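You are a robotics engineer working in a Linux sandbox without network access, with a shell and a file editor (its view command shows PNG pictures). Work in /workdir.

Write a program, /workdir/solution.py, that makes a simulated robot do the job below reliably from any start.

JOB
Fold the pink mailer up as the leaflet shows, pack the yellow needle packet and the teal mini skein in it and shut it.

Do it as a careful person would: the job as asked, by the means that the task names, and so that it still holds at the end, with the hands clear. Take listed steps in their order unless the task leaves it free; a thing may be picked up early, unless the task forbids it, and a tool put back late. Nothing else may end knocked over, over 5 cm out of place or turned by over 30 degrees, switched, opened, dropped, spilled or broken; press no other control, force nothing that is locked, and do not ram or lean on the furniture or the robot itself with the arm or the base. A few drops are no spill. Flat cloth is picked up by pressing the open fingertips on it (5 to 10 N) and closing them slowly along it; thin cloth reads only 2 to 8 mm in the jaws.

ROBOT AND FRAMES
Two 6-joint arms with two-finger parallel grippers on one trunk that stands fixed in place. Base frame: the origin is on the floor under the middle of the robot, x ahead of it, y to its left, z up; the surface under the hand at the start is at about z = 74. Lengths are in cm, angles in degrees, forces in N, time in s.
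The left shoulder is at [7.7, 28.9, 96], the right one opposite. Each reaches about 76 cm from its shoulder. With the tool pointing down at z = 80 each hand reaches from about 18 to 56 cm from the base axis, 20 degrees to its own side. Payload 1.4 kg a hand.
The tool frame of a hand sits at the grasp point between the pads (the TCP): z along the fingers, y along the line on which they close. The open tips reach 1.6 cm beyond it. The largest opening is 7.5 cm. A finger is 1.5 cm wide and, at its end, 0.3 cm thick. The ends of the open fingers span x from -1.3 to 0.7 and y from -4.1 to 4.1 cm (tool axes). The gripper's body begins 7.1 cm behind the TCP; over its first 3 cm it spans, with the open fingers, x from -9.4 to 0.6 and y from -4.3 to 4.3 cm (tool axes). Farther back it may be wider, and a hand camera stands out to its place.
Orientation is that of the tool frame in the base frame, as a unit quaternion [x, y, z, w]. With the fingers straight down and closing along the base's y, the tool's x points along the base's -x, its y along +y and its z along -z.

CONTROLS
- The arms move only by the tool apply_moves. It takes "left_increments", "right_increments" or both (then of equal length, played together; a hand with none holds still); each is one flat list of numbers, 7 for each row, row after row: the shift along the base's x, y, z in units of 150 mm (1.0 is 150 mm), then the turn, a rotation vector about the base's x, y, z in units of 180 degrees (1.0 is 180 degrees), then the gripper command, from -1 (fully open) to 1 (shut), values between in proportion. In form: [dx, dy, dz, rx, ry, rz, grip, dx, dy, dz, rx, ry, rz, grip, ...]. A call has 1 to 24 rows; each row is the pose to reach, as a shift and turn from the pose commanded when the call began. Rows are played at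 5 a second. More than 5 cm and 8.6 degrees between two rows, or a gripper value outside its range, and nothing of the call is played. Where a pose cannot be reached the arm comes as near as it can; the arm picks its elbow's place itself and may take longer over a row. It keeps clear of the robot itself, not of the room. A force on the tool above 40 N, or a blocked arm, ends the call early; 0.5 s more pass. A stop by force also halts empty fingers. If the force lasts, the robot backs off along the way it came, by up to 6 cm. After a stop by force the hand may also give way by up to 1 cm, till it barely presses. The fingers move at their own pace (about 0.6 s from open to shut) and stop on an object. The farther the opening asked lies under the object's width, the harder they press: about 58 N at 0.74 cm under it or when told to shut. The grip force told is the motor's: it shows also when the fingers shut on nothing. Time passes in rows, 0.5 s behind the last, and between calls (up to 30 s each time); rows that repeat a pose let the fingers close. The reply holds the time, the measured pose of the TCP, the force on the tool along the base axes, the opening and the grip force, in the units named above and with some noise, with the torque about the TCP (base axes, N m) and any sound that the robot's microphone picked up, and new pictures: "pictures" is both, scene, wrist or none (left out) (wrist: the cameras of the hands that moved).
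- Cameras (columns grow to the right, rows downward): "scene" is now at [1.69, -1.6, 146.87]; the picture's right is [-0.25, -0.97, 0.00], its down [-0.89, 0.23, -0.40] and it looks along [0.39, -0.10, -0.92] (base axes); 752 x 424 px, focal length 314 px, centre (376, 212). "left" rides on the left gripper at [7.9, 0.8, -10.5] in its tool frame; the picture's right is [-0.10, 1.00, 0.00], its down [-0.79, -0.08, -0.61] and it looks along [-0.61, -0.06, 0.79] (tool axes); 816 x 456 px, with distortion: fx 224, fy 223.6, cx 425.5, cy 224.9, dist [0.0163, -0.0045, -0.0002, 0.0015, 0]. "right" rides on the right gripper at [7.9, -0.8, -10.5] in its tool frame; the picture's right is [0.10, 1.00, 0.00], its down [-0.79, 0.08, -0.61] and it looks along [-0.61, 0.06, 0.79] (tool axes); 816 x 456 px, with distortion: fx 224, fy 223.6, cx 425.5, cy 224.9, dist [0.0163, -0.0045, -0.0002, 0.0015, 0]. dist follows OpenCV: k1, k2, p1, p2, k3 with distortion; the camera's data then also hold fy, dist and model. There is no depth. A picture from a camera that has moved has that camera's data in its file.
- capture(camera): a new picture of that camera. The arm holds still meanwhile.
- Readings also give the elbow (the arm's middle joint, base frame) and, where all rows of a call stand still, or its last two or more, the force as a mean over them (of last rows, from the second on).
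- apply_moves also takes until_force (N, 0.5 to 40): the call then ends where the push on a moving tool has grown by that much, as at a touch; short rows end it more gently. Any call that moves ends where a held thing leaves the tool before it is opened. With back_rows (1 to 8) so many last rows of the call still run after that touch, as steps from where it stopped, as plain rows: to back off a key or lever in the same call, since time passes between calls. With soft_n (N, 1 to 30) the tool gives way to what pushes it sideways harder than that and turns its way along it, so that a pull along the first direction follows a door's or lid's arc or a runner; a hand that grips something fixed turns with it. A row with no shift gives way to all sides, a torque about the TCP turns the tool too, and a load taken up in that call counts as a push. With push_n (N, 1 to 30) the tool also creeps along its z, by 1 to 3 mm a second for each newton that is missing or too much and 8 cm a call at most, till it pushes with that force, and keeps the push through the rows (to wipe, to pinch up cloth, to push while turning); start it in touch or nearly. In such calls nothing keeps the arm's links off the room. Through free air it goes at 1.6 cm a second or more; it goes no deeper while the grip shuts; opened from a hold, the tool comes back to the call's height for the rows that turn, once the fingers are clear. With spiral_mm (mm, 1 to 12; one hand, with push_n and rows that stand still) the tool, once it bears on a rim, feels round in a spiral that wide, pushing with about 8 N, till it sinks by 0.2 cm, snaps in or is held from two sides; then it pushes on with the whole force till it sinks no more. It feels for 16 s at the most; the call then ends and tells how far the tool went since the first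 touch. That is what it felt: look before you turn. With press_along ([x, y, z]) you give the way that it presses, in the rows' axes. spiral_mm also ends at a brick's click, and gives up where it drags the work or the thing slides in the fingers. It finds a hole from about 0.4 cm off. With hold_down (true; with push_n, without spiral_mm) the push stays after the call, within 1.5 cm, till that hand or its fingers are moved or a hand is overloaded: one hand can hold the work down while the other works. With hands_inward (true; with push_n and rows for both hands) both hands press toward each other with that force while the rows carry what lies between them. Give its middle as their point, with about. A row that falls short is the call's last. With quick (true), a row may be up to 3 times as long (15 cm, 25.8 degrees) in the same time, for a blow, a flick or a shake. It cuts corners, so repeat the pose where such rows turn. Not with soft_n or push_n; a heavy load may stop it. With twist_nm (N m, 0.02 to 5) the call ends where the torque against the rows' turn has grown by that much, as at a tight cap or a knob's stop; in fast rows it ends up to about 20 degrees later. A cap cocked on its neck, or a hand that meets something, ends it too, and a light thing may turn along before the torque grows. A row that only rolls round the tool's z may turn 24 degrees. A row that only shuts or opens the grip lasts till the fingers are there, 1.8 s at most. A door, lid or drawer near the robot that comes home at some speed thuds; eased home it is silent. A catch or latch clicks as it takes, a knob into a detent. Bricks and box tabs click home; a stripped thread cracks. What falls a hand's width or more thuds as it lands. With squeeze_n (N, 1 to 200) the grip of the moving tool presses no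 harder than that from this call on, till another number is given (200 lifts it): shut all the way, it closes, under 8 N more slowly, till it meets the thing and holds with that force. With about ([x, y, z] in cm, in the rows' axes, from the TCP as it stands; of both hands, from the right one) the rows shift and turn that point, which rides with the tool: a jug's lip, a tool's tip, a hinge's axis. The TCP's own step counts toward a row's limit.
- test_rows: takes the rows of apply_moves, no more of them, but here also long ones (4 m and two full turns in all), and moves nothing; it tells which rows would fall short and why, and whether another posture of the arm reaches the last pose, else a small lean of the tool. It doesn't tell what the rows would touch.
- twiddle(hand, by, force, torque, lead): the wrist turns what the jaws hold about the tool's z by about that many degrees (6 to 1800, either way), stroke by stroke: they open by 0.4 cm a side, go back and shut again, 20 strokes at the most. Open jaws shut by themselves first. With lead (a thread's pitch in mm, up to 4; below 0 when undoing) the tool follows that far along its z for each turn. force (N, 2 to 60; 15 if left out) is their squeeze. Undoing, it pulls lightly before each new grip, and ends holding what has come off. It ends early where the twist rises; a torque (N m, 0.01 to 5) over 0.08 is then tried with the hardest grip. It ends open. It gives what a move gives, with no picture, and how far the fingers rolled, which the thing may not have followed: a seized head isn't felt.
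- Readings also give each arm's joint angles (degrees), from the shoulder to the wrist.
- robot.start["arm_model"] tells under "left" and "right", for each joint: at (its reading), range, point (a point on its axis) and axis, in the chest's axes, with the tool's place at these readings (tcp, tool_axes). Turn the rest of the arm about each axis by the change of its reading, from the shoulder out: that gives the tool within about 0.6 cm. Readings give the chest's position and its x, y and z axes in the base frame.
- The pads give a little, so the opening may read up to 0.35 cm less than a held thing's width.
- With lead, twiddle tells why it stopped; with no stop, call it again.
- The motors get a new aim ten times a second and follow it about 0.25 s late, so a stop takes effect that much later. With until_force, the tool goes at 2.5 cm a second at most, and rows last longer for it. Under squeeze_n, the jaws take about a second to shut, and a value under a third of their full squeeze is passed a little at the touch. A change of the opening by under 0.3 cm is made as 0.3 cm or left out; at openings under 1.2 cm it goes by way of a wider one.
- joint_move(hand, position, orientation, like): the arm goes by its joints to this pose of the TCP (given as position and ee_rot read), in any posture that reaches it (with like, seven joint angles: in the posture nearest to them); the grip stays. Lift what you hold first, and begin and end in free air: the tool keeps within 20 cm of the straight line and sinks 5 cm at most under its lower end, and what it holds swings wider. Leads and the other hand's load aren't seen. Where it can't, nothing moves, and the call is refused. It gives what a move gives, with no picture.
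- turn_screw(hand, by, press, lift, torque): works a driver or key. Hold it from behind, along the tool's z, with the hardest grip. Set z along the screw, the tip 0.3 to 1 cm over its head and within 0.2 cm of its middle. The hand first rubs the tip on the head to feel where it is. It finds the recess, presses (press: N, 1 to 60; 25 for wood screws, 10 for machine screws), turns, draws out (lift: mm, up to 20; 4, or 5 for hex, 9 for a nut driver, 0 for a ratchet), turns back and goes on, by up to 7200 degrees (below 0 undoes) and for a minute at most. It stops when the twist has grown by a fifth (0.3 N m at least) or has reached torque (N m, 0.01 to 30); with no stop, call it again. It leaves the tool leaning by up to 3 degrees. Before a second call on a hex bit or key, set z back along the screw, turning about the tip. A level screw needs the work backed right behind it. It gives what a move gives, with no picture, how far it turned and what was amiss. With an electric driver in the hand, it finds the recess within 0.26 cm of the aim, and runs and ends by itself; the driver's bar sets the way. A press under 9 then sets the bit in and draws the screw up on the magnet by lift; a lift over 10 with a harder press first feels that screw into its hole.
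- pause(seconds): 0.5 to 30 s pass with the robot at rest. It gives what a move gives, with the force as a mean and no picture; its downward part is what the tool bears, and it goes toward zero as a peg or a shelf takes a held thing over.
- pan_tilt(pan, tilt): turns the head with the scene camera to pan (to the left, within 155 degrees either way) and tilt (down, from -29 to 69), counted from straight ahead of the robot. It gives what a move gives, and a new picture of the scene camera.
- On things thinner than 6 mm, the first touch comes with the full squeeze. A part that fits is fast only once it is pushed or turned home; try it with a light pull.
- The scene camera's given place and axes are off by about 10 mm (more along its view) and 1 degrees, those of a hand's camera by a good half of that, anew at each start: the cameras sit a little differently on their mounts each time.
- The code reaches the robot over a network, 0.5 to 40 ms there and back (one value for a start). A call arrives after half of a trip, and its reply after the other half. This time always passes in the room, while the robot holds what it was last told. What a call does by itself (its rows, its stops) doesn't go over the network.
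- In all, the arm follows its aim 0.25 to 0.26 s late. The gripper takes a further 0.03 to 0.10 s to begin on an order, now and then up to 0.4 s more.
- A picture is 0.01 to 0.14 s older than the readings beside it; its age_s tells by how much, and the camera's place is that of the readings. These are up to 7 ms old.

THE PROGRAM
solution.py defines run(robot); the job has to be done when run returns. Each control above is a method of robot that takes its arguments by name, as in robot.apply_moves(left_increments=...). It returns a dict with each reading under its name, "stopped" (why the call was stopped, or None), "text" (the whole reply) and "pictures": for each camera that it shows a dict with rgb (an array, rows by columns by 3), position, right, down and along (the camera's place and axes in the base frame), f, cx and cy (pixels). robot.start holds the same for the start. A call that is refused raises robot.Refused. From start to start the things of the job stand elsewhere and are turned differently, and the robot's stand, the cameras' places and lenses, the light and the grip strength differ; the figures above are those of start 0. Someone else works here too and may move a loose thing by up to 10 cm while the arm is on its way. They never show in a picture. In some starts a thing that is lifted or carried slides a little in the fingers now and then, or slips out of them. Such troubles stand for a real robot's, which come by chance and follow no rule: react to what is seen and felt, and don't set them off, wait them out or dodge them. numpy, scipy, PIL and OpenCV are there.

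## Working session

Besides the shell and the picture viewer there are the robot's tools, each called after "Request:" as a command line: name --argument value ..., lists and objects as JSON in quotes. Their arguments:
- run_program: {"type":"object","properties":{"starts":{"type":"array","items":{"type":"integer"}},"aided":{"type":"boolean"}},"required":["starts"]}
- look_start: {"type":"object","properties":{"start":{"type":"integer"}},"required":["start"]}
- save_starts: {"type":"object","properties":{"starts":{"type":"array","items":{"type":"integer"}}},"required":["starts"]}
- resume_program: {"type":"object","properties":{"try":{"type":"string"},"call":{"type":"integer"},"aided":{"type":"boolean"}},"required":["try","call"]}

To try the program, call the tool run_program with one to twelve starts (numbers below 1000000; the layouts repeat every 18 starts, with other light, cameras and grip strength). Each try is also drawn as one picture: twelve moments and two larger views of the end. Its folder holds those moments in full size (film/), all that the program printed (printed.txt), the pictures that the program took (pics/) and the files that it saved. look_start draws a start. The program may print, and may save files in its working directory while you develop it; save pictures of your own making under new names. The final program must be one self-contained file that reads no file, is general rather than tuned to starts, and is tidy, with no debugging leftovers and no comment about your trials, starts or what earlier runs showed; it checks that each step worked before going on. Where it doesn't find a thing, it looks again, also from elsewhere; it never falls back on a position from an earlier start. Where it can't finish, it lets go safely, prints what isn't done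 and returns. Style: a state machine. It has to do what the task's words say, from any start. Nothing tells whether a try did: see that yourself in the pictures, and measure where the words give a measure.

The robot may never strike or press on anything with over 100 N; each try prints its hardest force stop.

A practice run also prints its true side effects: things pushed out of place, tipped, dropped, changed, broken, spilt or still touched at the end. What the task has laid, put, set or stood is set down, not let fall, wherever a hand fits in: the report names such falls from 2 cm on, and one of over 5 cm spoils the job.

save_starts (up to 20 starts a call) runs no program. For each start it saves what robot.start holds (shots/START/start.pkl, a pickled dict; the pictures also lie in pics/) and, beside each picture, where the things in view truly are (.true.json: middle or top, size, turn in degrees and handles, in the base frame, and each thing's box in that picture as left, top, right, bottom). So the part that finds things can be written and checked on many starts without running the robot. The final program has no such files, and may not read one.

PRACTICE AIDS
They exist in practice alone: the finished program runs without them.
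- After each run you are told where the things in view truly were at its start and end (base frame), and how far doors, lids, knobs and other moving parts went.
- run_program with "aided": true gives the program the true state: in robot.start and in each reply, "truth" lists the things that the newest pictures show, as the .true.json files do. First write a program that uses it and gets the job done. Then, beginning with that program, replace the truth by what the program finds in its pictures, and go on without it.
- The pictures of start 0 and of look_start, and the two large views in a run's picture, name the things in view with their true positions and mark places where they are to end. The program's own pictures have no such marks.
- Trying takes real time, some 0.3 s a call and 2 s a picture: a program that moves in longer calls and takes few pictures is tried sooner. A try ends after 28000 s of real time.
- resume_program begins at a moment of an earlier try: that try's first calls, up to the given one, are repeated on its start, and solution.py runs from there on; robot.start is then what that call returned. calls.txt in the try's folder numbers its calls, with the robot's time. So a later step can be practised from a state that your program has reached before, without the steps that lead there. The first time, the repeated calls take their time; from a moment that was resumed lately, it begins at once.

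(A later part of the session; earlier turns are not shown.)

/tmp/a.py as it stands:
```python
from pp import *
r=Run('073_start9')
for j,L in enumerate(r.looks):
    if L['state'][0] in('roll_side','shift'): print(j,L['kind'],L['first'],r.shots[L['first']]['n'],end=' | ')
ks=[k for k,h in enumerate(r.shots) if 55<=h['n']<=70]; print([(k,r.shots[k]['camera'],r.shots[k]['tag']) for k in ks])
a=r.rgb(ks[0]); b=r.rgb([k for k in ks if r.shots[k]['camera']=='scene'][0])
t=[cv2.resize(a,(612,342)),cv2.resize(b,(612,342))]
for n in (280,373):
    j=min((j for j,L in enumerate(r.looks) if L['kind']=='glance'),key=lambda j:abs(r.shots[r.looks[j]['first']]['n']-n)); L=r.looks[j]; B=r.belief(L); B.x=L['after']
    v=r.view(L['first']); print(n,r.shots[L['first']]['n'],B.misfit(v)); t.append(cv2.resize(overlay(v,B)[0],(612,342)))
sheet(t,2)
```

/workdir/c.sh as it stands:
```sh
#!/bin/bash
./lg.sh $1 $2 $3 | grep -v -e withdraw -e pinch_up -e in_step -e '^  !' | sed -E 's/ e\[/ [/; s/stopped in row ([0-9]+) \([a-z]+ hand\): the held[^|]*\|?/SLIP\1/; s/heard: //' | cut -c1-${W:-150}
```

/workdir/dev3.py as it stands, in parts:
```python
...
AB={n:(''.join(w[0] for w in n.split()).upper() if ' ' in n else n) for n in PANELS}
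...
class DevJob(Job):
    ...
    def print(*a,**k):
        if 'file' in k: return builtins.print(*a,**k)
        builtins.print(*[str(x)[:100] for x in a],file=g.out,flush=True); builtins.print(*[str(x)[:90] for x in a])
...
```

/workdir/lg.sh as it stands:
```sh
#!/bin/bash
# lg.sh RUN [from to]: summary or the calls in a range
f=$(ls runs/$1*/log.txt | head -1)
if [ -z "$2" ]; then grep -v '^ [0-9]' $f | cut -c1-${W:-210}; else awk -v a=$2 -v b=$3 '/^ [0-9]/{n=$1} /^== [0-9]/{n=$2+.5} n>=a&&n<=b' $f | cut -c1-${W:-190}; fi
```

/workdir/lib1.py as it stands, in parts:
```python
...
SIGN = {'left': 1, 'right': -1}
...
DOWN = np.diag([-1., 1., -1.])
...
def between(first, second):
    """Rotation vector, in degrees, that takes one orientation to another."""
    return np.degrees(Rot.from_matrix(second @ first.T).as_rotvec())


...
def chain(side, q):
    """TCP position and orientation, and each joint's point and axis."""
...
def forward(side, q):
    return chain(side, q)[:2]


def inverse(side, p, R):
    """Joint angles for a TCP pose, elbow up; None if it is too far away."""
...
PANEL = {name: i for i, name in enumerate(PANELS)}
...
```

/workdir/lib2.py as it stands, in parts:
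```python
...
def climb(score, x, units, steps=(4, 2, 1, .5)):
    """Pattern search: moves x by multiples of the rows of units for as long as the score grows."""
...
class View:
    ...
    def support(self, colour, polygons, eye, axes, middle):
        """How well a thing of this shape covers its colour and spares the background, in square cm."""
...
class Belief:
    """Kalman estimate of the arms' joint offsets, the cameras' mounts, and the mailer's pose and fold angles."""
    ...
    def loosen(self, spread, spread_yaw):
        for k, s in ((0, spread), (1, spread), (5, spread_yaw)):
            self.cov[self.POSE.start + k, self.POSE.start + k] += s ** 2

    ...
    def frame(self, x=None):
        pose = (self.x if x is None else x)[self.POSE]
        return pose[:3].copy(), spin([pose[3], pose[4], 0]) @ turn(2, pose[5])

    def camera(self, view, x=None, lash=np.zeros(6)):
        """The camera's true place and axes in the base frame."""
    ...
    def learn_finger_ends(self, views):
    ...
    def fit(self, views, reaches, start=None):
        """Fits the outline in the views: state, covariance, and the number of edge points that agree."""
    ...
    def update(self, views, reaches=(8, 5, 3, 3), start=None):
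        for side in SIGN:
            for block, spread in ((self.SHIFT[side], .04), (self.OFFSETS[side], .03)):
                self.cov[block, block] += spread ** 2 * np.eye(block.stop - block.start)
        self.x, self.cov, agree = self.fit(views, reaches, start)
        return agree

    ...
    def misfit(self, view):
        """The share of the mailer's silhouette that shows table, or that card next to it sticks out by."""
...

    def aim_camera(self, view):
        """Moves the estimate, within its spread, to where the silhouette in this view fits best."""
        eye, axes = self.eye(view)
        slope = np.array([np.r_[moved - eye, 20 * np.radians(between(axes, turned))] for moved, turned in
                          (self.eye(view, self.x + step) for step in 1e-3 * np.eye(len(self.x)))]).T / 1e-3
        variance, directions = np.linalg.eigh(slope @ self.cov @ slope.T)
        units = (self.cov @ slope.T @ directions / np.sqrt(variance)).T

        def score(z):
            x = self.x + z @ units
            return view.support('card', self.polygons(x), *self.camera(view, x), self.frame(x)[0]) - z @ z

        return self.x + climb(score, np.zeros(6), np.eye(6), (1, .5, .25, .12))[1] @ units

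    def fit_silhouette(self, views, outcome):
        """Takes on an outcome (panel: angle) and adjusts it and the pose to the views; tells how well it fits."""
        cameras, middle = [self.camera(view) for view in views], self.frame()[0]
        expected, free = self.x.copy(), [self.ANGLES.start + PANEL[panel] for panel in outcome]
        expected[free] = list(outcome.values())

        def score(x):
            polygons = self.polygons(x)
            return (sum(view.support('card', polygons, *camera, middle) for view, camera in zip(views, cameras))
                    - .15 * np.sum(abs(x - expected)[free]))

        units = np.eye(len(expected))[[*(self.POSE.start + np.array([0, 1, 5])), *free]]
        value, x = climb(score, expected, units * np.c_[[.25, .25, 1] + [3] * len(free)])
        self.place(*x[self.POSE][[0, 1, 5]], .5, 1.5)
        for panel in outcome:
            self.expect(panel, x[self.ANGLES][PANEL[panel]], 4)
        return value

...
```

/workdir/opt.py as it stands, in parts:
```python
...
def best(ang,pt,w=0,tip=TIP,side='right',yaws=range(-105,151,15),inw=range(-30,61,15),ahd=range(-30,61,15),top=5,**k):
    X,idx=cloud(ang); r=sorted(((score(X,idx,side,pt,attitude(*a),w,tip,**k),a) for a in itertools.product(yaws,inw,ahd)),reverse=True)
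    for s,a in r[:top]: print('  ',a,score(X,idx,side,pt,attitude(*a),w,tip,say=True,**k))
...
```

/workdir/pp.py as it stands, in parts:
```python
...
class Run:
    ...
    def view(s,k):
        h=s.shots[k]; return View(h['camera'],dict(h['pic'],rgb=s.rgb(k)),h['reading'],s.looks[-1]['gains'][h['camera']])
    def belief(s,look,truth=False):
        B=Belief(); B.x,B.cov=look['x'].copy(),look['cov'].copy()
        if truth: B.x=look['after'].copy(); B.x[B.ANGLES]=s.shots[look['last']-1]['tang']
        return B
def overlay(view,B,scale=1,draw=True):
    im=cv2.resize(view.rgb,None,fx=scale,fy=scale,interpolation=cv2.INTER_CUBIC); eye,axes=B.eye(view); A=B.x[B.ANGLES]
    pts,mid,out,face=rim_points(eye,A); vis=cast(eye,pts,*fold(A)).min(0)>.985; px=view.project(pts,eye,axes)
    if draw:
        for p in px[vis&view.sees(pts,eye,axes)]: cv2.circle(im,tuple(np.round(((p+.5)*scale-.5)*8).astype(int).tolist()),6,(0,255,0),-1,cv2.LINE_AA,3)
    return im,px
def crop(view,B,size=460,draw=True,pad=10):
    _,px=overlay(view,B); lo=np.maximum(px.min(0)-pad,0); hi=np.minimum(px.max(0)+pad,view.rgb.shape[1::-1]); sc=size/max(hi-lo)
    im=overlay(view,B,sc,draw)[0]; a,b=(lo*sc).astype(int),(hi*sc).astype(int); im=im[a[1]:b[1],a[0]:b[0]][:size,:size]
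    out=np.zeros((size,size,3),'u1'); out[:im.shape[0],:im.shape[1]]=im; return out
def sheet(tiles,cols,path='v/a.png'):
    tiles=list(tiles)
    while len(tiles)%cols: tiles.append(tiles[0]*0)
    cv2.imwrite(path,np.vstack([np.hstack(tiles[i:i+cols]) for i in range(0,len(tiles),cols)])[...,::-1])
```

View /workdir/v/a.png

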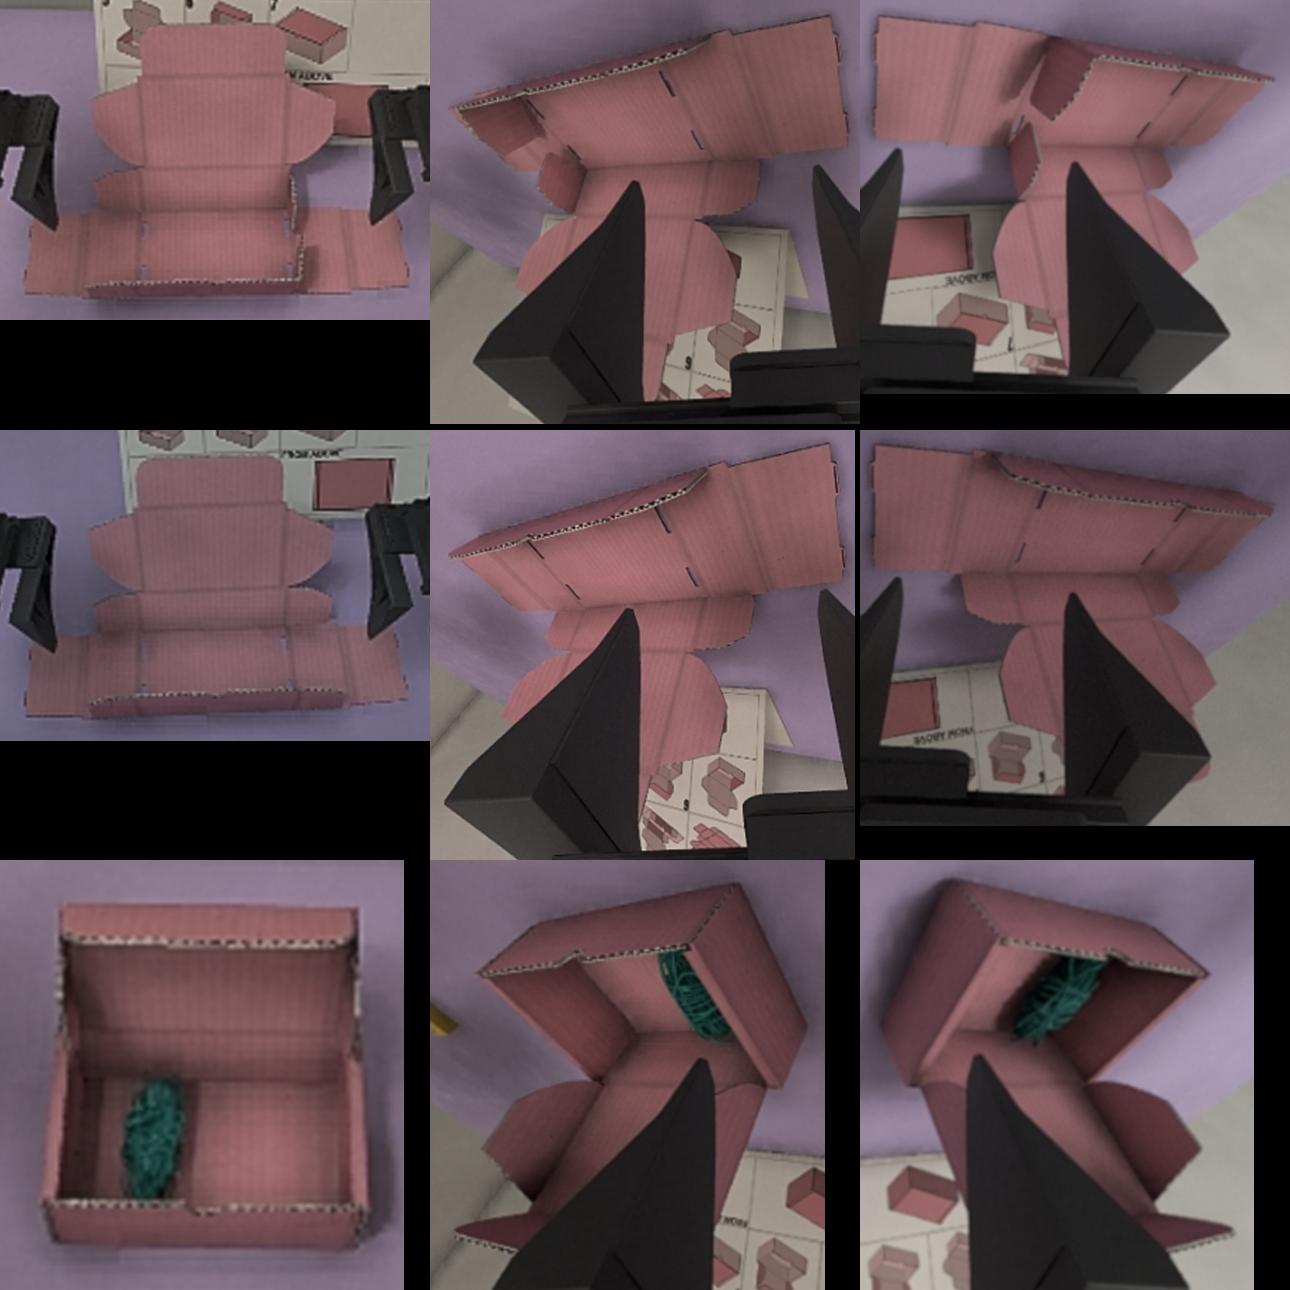

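```bash
cd /workdir && python3 - < /tmp/a.py
```

```text
21 glance 65 264 | 22 review 66 275 | 23 glance 69 280 | 24 glance 70 293 | 25 review 71 336 | 26 glance 74 341 | 27 review 75 351 | 28 glance 78 356 | 29 glance 79 367 | 30 glance 80 373 | 31 review 81 380 | 32 glance 84 385 | 33 glance 85 396 | 34 glance 86 402 | 35 review 87 409 | 36 glance 90 414 | 37 review 91 425 | [(19, 'right', 'review:3'), (20, 'left', 'take:7'), (21, 'scene', 'review:3'), (22, 'left', 'review:3'), (23, 'right', 'review:3'), (24, 'left', 'take:7')]
280 280 0.02450770037667477
373 373 0.20452783377267794
```

View /workdir/v/a.png

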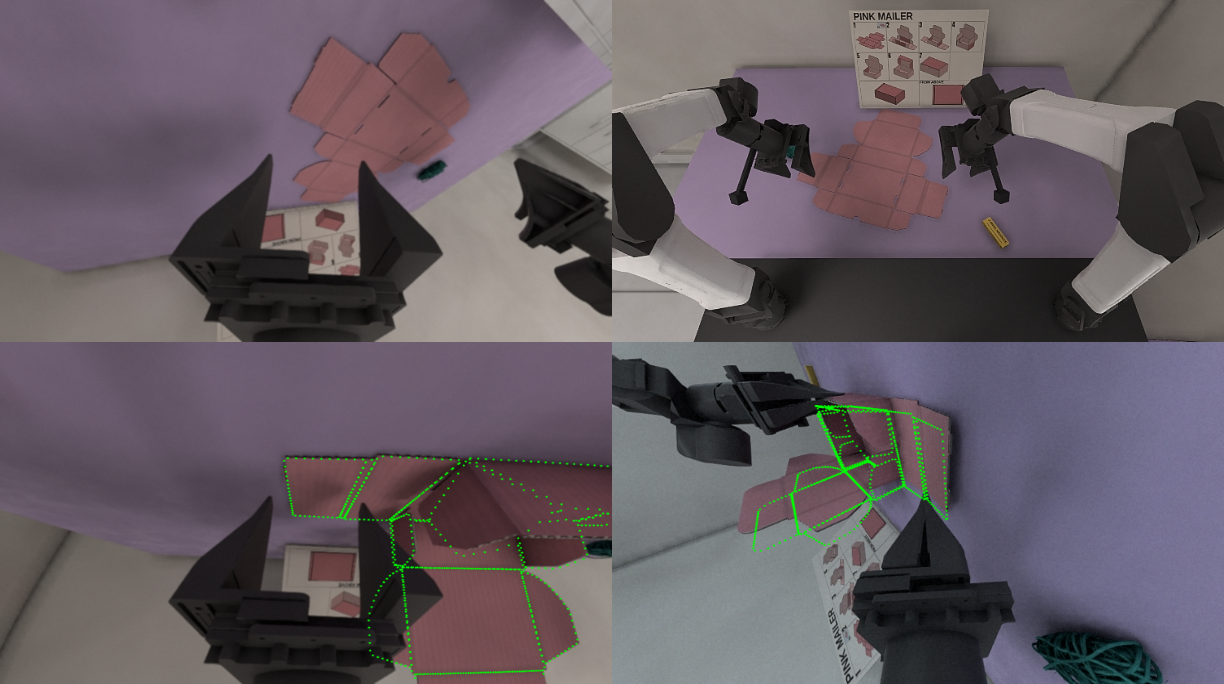

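```bash
cd /workdir && ./c.sh 073_start9 227 260 | cut -c1-170; ./c.sh 073_start9 338 352 | cut -c1-170
```

```text
== 227 fold_ears left [ 44.9  -0.5 -86. ] front=73 back=72 flap=-1 RFE=84 RBE=84 RW=16 LBE=-1 t=417
 228 hold_base:5 R[1.9 0.5 2.1] [-0.1 0. 0.1] f[1 -1 0] w0.0 
 229 hold_base:7 R[2. 0.1 0.3] [0. -0.4 0.1] f[5 -4 21] w0.0 
 230 fold_ears:18 L[-17.7 8.6 3.6] [-0.1 -0. 0. ] f[0 -2 1] w0.0 
 231 fold_ears:21 L[-12.7 8.3 2.5] [-0. -0.3 -0.1] f[0 -2 1] w0.0 
 232 fold_ears:22 L[-5.8 3.6 2.9] [0.1 0.3 0.3] f[-1 -2 2] w0.0 back=69 LBE=140 
 233 fold_ears:23 LBE=142 
 234 fold_ears:24 L[-12. 3.4 2.7] [-0.1 0.3 0.1] f[1 -2 1] w0.0 LBE=84 
 235 fold_ears:25 L[-13.8 3.4 8.7] [0.1 0.4 0.1] f[0 0 -1] w0.0 
 236 fold_ears:20 L[-13.2 -8.3 8.5] [-0.2 -0.3 -0.1] f[0 2 -2] w0.0 
 237 fold_ears:21 L[-13.2 -8.5 2.3] [-0.2 -0.5 -0.3] f[0 0 1] w0.0 
 238 fold_ears:22 L[-5.8 -3.5 2.7] [0.1 -0.2 0.1] f[-1 -1 0] w0.0 front=76 LFE=130 
 239 fold_ears:23 LFE=131 
 240 fold_ears:24 L[-12. -3.6 2.3] [-0.1 -0.5 -0.3] f[0 2 -1] w0.0 LFE=78 
 241 fold_ears:25 L[-13.7 -2.6 8.8] [0.1 0.4 0.2] f[1 2 -1] w0.0 
 review err[ 0.3 -0. -0. ] LFE=84/78
== 249 square_up [ 44.9  -0.4 -86. ] front=76 back=68 flap=-1 RFE=84 RBE=84 RW=16 LFE=78 LBE=84 t=481
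 250 square_up:13 L[-9.5 2. 11.1] [0.3 0. 0. ] f[-1 -1 0] w3.5 R[9.1 -10. 8.8] e[-0. -0.7 -0.6] f[0 0 0] w3.5 
 251 square_up:14 L[-9.3 4. 4.5] [0. -0.2 0. ] f[-2 -2 1] w3.5 R[8.7 -3.1 5.5] e[-0.5 1.2 1. ] f[0 -2 5] w3.5 [46.5 0.3 -87. ] front=84 
 252 square_up:15 L[-9.3 4. 4.5] [0. -0.1 0. ] f[1 -3 3] w0.2 R[8.7 -3.2 5.2] e[-0.5 1. 0.7] f[-1 2 0] w0.2 [46.4 0.1 -85. ] front=76 RFE=86 LBE=86 
 253 square_up:16 L[-9.1 2.2 3.2] [-0.1 -0.3 -0.1] f[3 5 4] w0.2 R[8.9 -1. 4.3] e[-0.1 1.5 1. ] f[2 -6 19] w0.2 [47. 0.2 -82. ] front=92 back=92 LBE=8
 254 square_up:17 
 255 square_up:18 L[-8.8 -2. 8.5] [0.2 0.1 -0. ] f[1 1 -1] w3.0 R[8.8 -4.5 10. ] e[-0.2 0.4 0.1] f[0 -1 -1] w3.0 [46.6 0.2 -83. ] front=80 RFE=84 LFE=
 review err[0.3 0. 0.6] LFE=83/69
== 338 shift 44.5 [ 47.3   0.9 -80. ] front=88 back=87 lid=-2 RW=16 LFE=69 LBE=84 t=670
 339 hold_tray:5 L[-2.6 -5.9 10. ] [-0. 0. 0.] f[0 -1 1] w4.0 
 BAD glance err[ 0.3 -0.1 0.2] front=80/88 LFE=83/69
 342 hold_tray:7 L[-2.8 -6.2 3. ] [-0.2 -0.3 -0.2] f[-1 0 0] w4.0 
 343 hold_tray:8 L[-2.5 -6. 3.1] [0.1 -0.1 -0.1] f[-1 -1 2] w0.2 [47.9 1.3 -76. ] front=91 
 344 hold_tray:11 L[-2.6 -5.6 3.1] [-0. 0.3 -0.1] f[0 1 0] w0.2 [45.2 0.7 -86. ] 
 345 hold_tray:13 L[-2.8 -6. 2.9] [-0.2 -0.1 -0.3] f[1 1 4] w0.2 [45. 0.6 -87. ] 
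 review err[-0.4 -0.1 -2.8] LFE=83/69
```

```bash
cd /workdir && cat > t7.py <<'E'
# belief vs truth of some panels after each review: t7.py RUN... (truth from the log's last known values)
import sys; from pp import *; from dev3 import AB
for name in sys.argv[1:]:
  for d in sorted(glob.glob(f'runs/{name}*')):
    r=Run(d[5:]); o=[]
    for L in r.looks:
        if L['kind']!='review' or L['state'][0] in('explore','calibrate','park','search','align'): continue
        h=r.shots[L['last']-1]; A=L['after'][Belief.ANGLES]
        o.append(L['state'][0][:4]+' '+'/'.join(f"{A[PANEL[n]]-h['tang'][PANEL[n]]:+.0f}{'' if h['fresh'][PANEL[n]] else '?'}" for n in('front','back')))
    print(d[5:],' '.join(o))
E
python3 t7.py 073 069_start1 069_start3
cat > /tmp/a.py <<'E'
from pp import *
r=Run('073_start9'); t=[]
for j,L in enumerate(r.looks):
    if L['kind']=='review' and L['state'][0]=='square_up':
        B=r.belief(L); B.x=L['after']; t+=[crop(r.view(k),B,420) for k in range(L['first'],L['first']+3)]
sheet(t,3)
E
python3 - < /tmp/a.py
```

```text
073_start10 lift +0?/-3? set_ -1?/-5? rais +1?/-1? fold +1?/-2? fold +1?/-2? squa +1?/-11? roll +1?/-3? roll +1?/-2? roll +1?/-1? roll +1/-1 bend +1/-2 bend +1/-1 bend +1/-1 pack +1/-1 pack +1/-1 shut +1/-2
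073_start4 lift -0/-0? lift -0/-1? lift -0?/-1? set_ -1?/-3? rais -1?/-0? rais +1?/-0? fold +1?/-1? fold +1?/-1? squa +1?/-11? roll +1?/-3? roll +1?/-1? roll +17?/+15?
073_start5 lift -0?/-2? set_ -1?/-3? rais +1?/-0? fold +2?/-2? fold +1?/-2? squa +1?/-11? roll +2?/-3? roll +2?/-2? roll +2?/-1?
073_start7 lift -0?/-1? set_ -1?/-2? rais +1?/-0? fold +1?/-0? fold +1?/-1? squa +1?/-10? roll +1?/-3? roll +1?/-1? roll +0/-1 bend +1/-1 bend +1/-1 bend +0/-1 pack +1/-1 pack +1/-1 shut +1/-2
073_start8 lift +0?/-1? set_ -1?/-4? rais +1?/-0? fold +1?/-1? fold +1?/-1? fold +1?/-1?
073_start9 lift -0?/-3? set_ -1?/-4? rais -18?/+6? fold -6?/-3? fold -12?/-3? squa -18?/-12? roll -18?/-4? roll -8?/-2? shif -10?/-1? roll -10?/-1? roll -9?/-1? roll -10/-1?
069_start1 lift +0?/-1? set_ -1?/-3? rais -14?/-0? fold +1?/-1? fold +1?/-1? squa +1?/-10? roll +1?/-1? roll +1/-1 bend +1/-1 bend +1/-0 bend +0/-0 pack +1/+0 pack +1/+1 shif +1/+0 shut +1/-1
069_start3 lift -0?/-0? set_ -1?/-3? rais +1?/-0? fold +1?/-1? fold +1?/-1? squa +1?/-10? roll +1?/-0? roll +1?/-1? roll +1/-0 bend +1/-1 bend +1/+0 bend +1/-0 bend +1/-0 pack +1/+0 pack +1/+0 shut +1/-2
```

View /workdir/v/a.png

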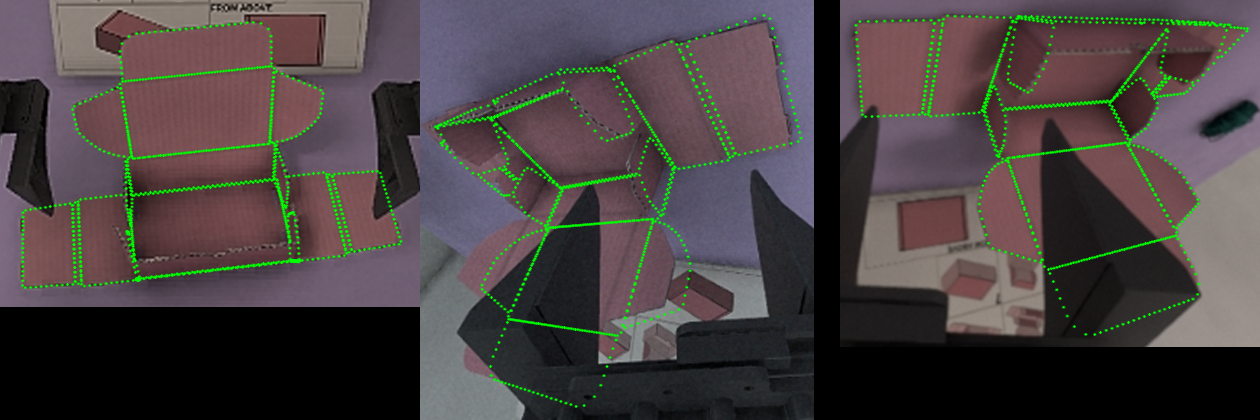

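```bash
cd /workdir && cat > /tmp/a.py <<'E'
from pp import *
r=Run('073_start9'); L=[L for L in r.looks if L['kind']=='calibrate'][0]; B=r.belief(L); B.x=L['after']; print(B.x[12:30],B.x[30:36])
t=[cv2.resize(overlay(r.view(k),B)[0],(490,274),interpolation=cv2.INTER_AREA) for k in range(L['first'],L['first']+6)]
sheet(t,3)
for k in range(L['first'],L['last']):
    v=r.view(k); print(v.camera,round(B.misfit(v),3),B.fit([v],(3,))[2],end='; ')
for n in ('073_start7','073_start5','073_start8','073_start4','073_start10'):
    r=Run(n); L=[L for L in r.looks if L['kind']=='calibrate'][0]; print('\n',n,L['after'][12:30],end='')
E
python3 - < /tmp/a.py
```

```text
[ 0.6  0.5 -1.1  0.1 -0.5  0.   0.4  0.3  0.3  0.2  0.2  0.3  0.5 -0.6  1.3 -0.3 -0.6 -0. ] [ 0.2  0.6  0.4  0.  -0.1  0.3]
left 0.09 14; left 0.094 30; left 0.053 13; left 0.085 9; left 0.056 33; left 0.046 45; right 0.001 221; right 0.005 193; right 0.01 173; right 0.006 198; right 0.003 130; right 0.001 218; scene 0.008 258; 
 073_start7 [-1.  -0.5  1.6  0.6 -0.2  0.3 -0.3  0.5  0.2 -0.4  0.4 -0.3  0.7 -0.1  0.9 -0.3  0.2 -0.4]
 073_start5 [-0.  -0.1  0.4 -0.  -0.1  0.  -0.8  0.2  0.3 -0.8 -0.2 -0.2 -0.5 -0.3  1.8  0.6 -1.2  0.4]
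 073_start8 [-0.2  0.3 -0.2  0.  -0.2  0.2  0.1 -0.2 -0.1  0.   0.6  0.1  0.8  0.3 -0.4 -0.4  0.9 -0.2]
 073_start4 [-0.1  0.5  0.8  0.4  0.1 -0.3  0.4  0.4 -0.1  0.3 -0.1  0.3  1.1  0.1 -0.4 -0.3  0.5 -0.7]
 073_start10 [-0.8 -0.1 -0.2  0.1 -0.  -0.1  0.2 -0.1 -0.1 -0.3  0.5 -0.1 -0.4 -0.2  0.8  0.   0.4 -0.1]
```

View /workdir/v/a.png

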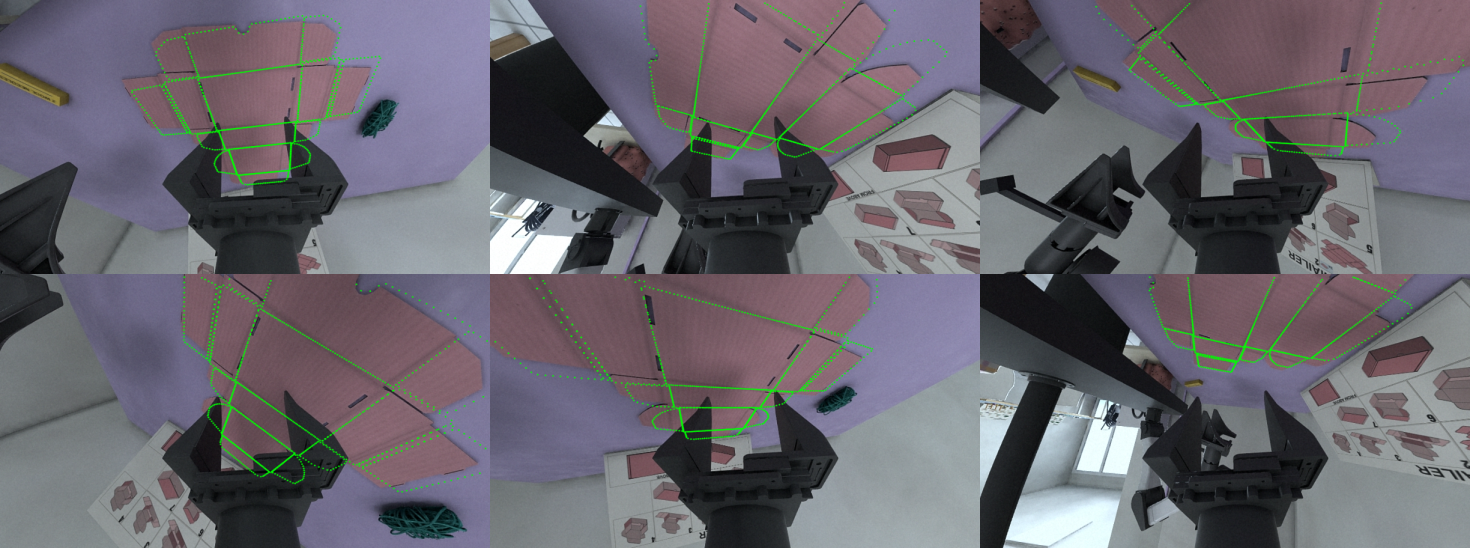

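```bash
cd /workdir && python3 - <<'E'
s=open('lib2.py').read()
old=s[s.index("    def aim_camera("):s.index("    def fit_silhouette(")]
new='''    def aim_cameras(self, views):
        """The estimate moved, within its spread, to where the silhouettes in these views fit best."""
        def sights(x):
            return [self.eye(view, x) for view in views]

        now = sights(self.x)
        slope = np.array([np.concatenate([np.r_[moved[0] - eye, 20 * np.radians(between(axes, moved[1]))]
                                          for (eye, axes), moved in zip(now, sights(self.x + step))])
                          for step in 1e-3 * np.eye(len(self.x))]).T / 1e-3
        variance, directions = np.linalg.eigh(slope @ self.cov @ slope.T)
        units = (self.cov @ slope.T @ directions[:, -9:] / np.sqrt(variance[-9:])).T[::-1]

        def score(z):
            x = self.x + z @ units
            polygons, middle = self.polygons(x), self.frame(x)[0]
            return sum(view.support('card', polygons, *self.camera(view, x), middle) for view in views) - z @ z

        return self.x + climb(score, np.zeros(len(units)), np.eye(len(units)), (1, .5, .25, .12))[1] @ units

    def calibrate(self, views):
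        """Learns a hand's and its camera's errors from its views of the flat blank; tells whether all then fit."""
        self.learn_finger_ends(views)
        for first in (views, views[:1], views[1:3], views[3:5]):
            trial = copy.deepcopy(self)
            trial.update(first, (12, 8, 5, 3), self.aim_cameras(first))
            x, cov, agree = self.fit(views, (12, 8, 5, 3, 3), trial.x)
            if agree > 70 * len(views):
                self.x, self.cov = x, cov
                return True
        return False

'''
s=s.replace(old,new); open('lib2.py','w').write(s)
E
cat > t8.py <<'E'
# calibration stress test with extra offsets
import sys,time; from pp import *
rng=np.random.default_rng(int(sys.argv[1]))
for name in sys.argv[2:]:
    r=Run(name); L=[L for L in r.looks if L['kind']=='calibrate'][0]; V=[r.view(k) for k in range(L['first'],L['last'])]; print(name,end=': '); ref={}
    for trial in range(3):
        B=r.belief(L); B.loosen(1,2); B.update([V[-1]]); t=time.process_time()
        for j,(side,sg) in enumerate(SIGN.items()):
            own=[copy.copy(v) for v in V[6*j:6*j+6]]; o=np.zeros(6)
            if trial:
                want=np.r_[0,0,0,rng.normal(0,3.5,3).clip(-9,9)]; o=want-ref[side]*[0,0,0,1,1,1]
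                p,_,points,axes=chain(side,inverse(side,np.array([35,10*sg,85.]),DOWN)); sh=-np.radians(np.cross(axes,p-points)).T@o
                for v in own:
                    P,R=forward(side,v.joints[side]); v.joints=dict(v.joints); v.joints[side]=inverse(side,P-sh,R)-o
            n=[0]; f=Belief.aim_cameras
            def g(s,v): n[0]+=1; return f(s,v)
            Belief.aim_cameras=g; ok=B.calibrate(own); Belief.aim_cameras=f
            got=B.x[B.OFFSETS[side]]-o; ref.setdefault(side,got.copy())
            print(f"{'' if ok else 'FAIL '}{n[0]}/{B.fit(own,(3,))[2]}",(f'd{abs(got-ref[side])[3:].max():.1f}' if trial else got[3:]),end=' ')
        print(f'{time.process_time()-t:.0f}s',end=' | ',flush=True)
    print()
E
(python3 t8.py 1 073_start9 073_start7 073_start8 073_start4 > /tmp/o1 &  python3 t8.py 2 073_start5 073_start10 069_start1 069_start3 > /tmp/o2; wait); cat /tmp/o1 /tmp/o2
```

```text
073_start9: 1/866 [-0.2  1.4  7.8] 1/1125 [-1.2  0.3  0.3] 3s | 1/844 d1.0 1/432 d3.8 3s | 1/815 d0.8 1/910 d0.8 3s | 
073_start7: 1/854 [ 3.7 -1.4 -7.9] 1/921 [1.4 1.2 5.9] 3s | FAIL 4/26 d5.2 FAIL 4/85 d6.1 5s | FAIL 4/27 d5.4 FAIL 4/45 d3.9 5s | 
073_start8: 1/977 [ 1.5  2.7 -1.4] 1/904 [-7.5  0.1  1.4] 2s | FAIL 4/12 d10.7 1/677 d1.6 4s | FAIL 4/31 d6.1 FAIL 4/11 d10.6 5s | 
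073_start4: 1/850 [ 0.3  0.5 -2.6] 1/943 [-2.7 -0.1  5.1] 2s | FAIL 4/51 d5.7 FAIL 4/51 d6.5 5s | FAIL 4/98 d3.2 FAIL 4/78 d5.8 5s | 
073_start5: 1/922 [-2.2  0.6 -0.1] 1/972 [ 3.4 -1.6  1.8] 2s | 1/333 d1.5 FAIL 4/15 d11.5 4s | 1/702 d0.3 FAIL 4/46 d5.5 4s | 
073_start10: 1/804 [0.7 1.3 1.6] 1/984 [-1.7  1.6 -2.3] 2s | FAIL 4/53 d3.7 1/961 d0.1 4s | FAIL 4/45 d4.1 1/414 d1.9 4s | 
069_start1: 1/819 [-4.2  2.8 -2.2] 1/749 [-2.3 -0.4 -3.6] 2s | FAIL 4/50 d10.7 FAIL 4/23 d5.8 5s | FAIL 4/15 d7.3 FAIL 4/35 d4.3 5s | 
069_start3: 1/859 [-0.  -1.4 -2.4] 1/882 [-3.7 -1.8  1.5] 2s | FAIL 4/41 d4.5 1/945 d0.4 4s | 1/483 d2.1 1/993 d0.9 2s | 
```

```bash
cd /workdir && cat > /tmp/a.py <<'E'
from pp import *
r=Run('073_start4'); L=[L for L in r.looks if L['kind']=='calibrate'][0]; V=[r.view(k) for k in range(L['first'],L['last'])]
B=r.belief(L); B.x=L['after'].copy(); side='left'; o=np.array([0,0,0,4,-3,2.])
p,_,points,axes=chain(side,inverse(side,np.array([35,10,85.]),DOWN)); sh=-np.radians(np.cross(axes,p-points)).T@o
x=B.x.copy(); x[:6]+=o; x[30:33]+=sh; print(sh)
for v in V[:6]:
    a=B.camera(v); w=copy.copy(v); P,R=forward(side,v.joints[side]); w.joints={side:inverse(side,P-sh,R)-o}; b=B.camera(w,x); print(a[0]-b[0],between(a[1],b[1]))
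print(np.sqrt(np.diag(L['cov']))[:42])
E
python3 - < /tmp/a.py
```

```text
[ 1.9  0.  -0.4]
[-0.  0.  0.] [ 0. -0. -0.]
[-0.  0. -0.] [ 0. -0.  0.]
[-0.  0. -0.] [ 0. -0.  0.]
[0. 0. 0.] [ 0. -0.  0.]
[-0.  0.  0.] [ 0. -0. -0.]
[ 0.  0. -0.] [ 0. -0.  0.]
[1.  0.9 0.9 1.4 0.6 1.3 1.1 0.9 1.  1.4 0.7 1.3 0.4 0.4 0.4 0.5 0.5 0.5 0.4 0.4 0.4 0.5 0.5 0.5 0.7 0.5 0.3 0.3 0.5 0.7 0.6 0.7 0.7 0.6 0.7 0.7 0.4 0.4 0.  0.  0.  0.7]
```

```bash
cd /workdir && sed -i 's/B=r.belief(L); B.loosen(1,2); B.update(\[V\[-1\]\])/B=Belief(); B.locate(V[-1]); B.fit_silhouette([V[-1]],{}); B.update([V[-1]],(12,8,5,3,3))/' t8.py && (python3 t8.py 1 073_start9 073_start7 073_start8 073_start4 > /tmp/o1 &  python3 t8.py 2 073_start5 073_start10 069_start1 069_start3 > /tmp/o2; wait); cat /tmp/o1 /tmp/o2
```

```text
073_start9: 1/894 [-0.2  1.4  8.4] 1/1130 [-1.2  0.3  0.3] 3s | 1/897 d0.1 1/1134 d0.1 3s | 1/897 d0.1 1/1129 d0.0 3s | 
073_start7: 1/854 [ 3.7 -1.4 -7.8] 1/927 [1.4 1.2 5.9] 2s | 1/845 d0.4 1/935 d0.2 2s | 1/848 d0.4 1/926 d0.0 3s | 
073_start8: 1/975 [ 1.6  2.7 -1.3] 1/913 [-7.3  0.1  1.5] 3s | 1/968 d0.3 1/906 d0.2 2s | 1/985 d0.1 1/874 d0.4 2s | 
073_start4: 1/838 [ 0.4  0.6 -2.7] 1/939 [-2.7 -0.1  5.1] 3s | 1/836 d0.1 1/942 d0.2 3s | 1/841 d0.0 1/942 d0.1 3s | 
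073_start5: 1/947 [-2.2  0.6 -0.1] 1/971 [ 3.4 -1.6  1.9] 3s | 1/951 d0.0 1/964 d0.4 3s | 1/949 d0.0 1/966 d0.2 3s | 
073_start10: 1/805 [0.8 1.3 1.6] 1/961 [-1.7  1.6 -2.2] 2s | 1/801 d0.1 1/962 d0.0 2s | 1/799 d0.1 1/961 d0.1 2s | 
069_start1: 1/813 [-4.2  2.8 -2.3] 1/744 [-2.1 -0.4 -3.6] 3s | 1/810 d0.2 1/744 d0.1 3s | 1/819 d0.2 1/752 d0.3 3s | 
069_start3: 1/854 [-0.1 -1.3 -2.3] 1/986 [-4.2 -1.8  1.5] 3s | 1/852 d0.1 1/983 d0.1 3s | 1/852 d0.0 1/981 d0.1 3s | 
```

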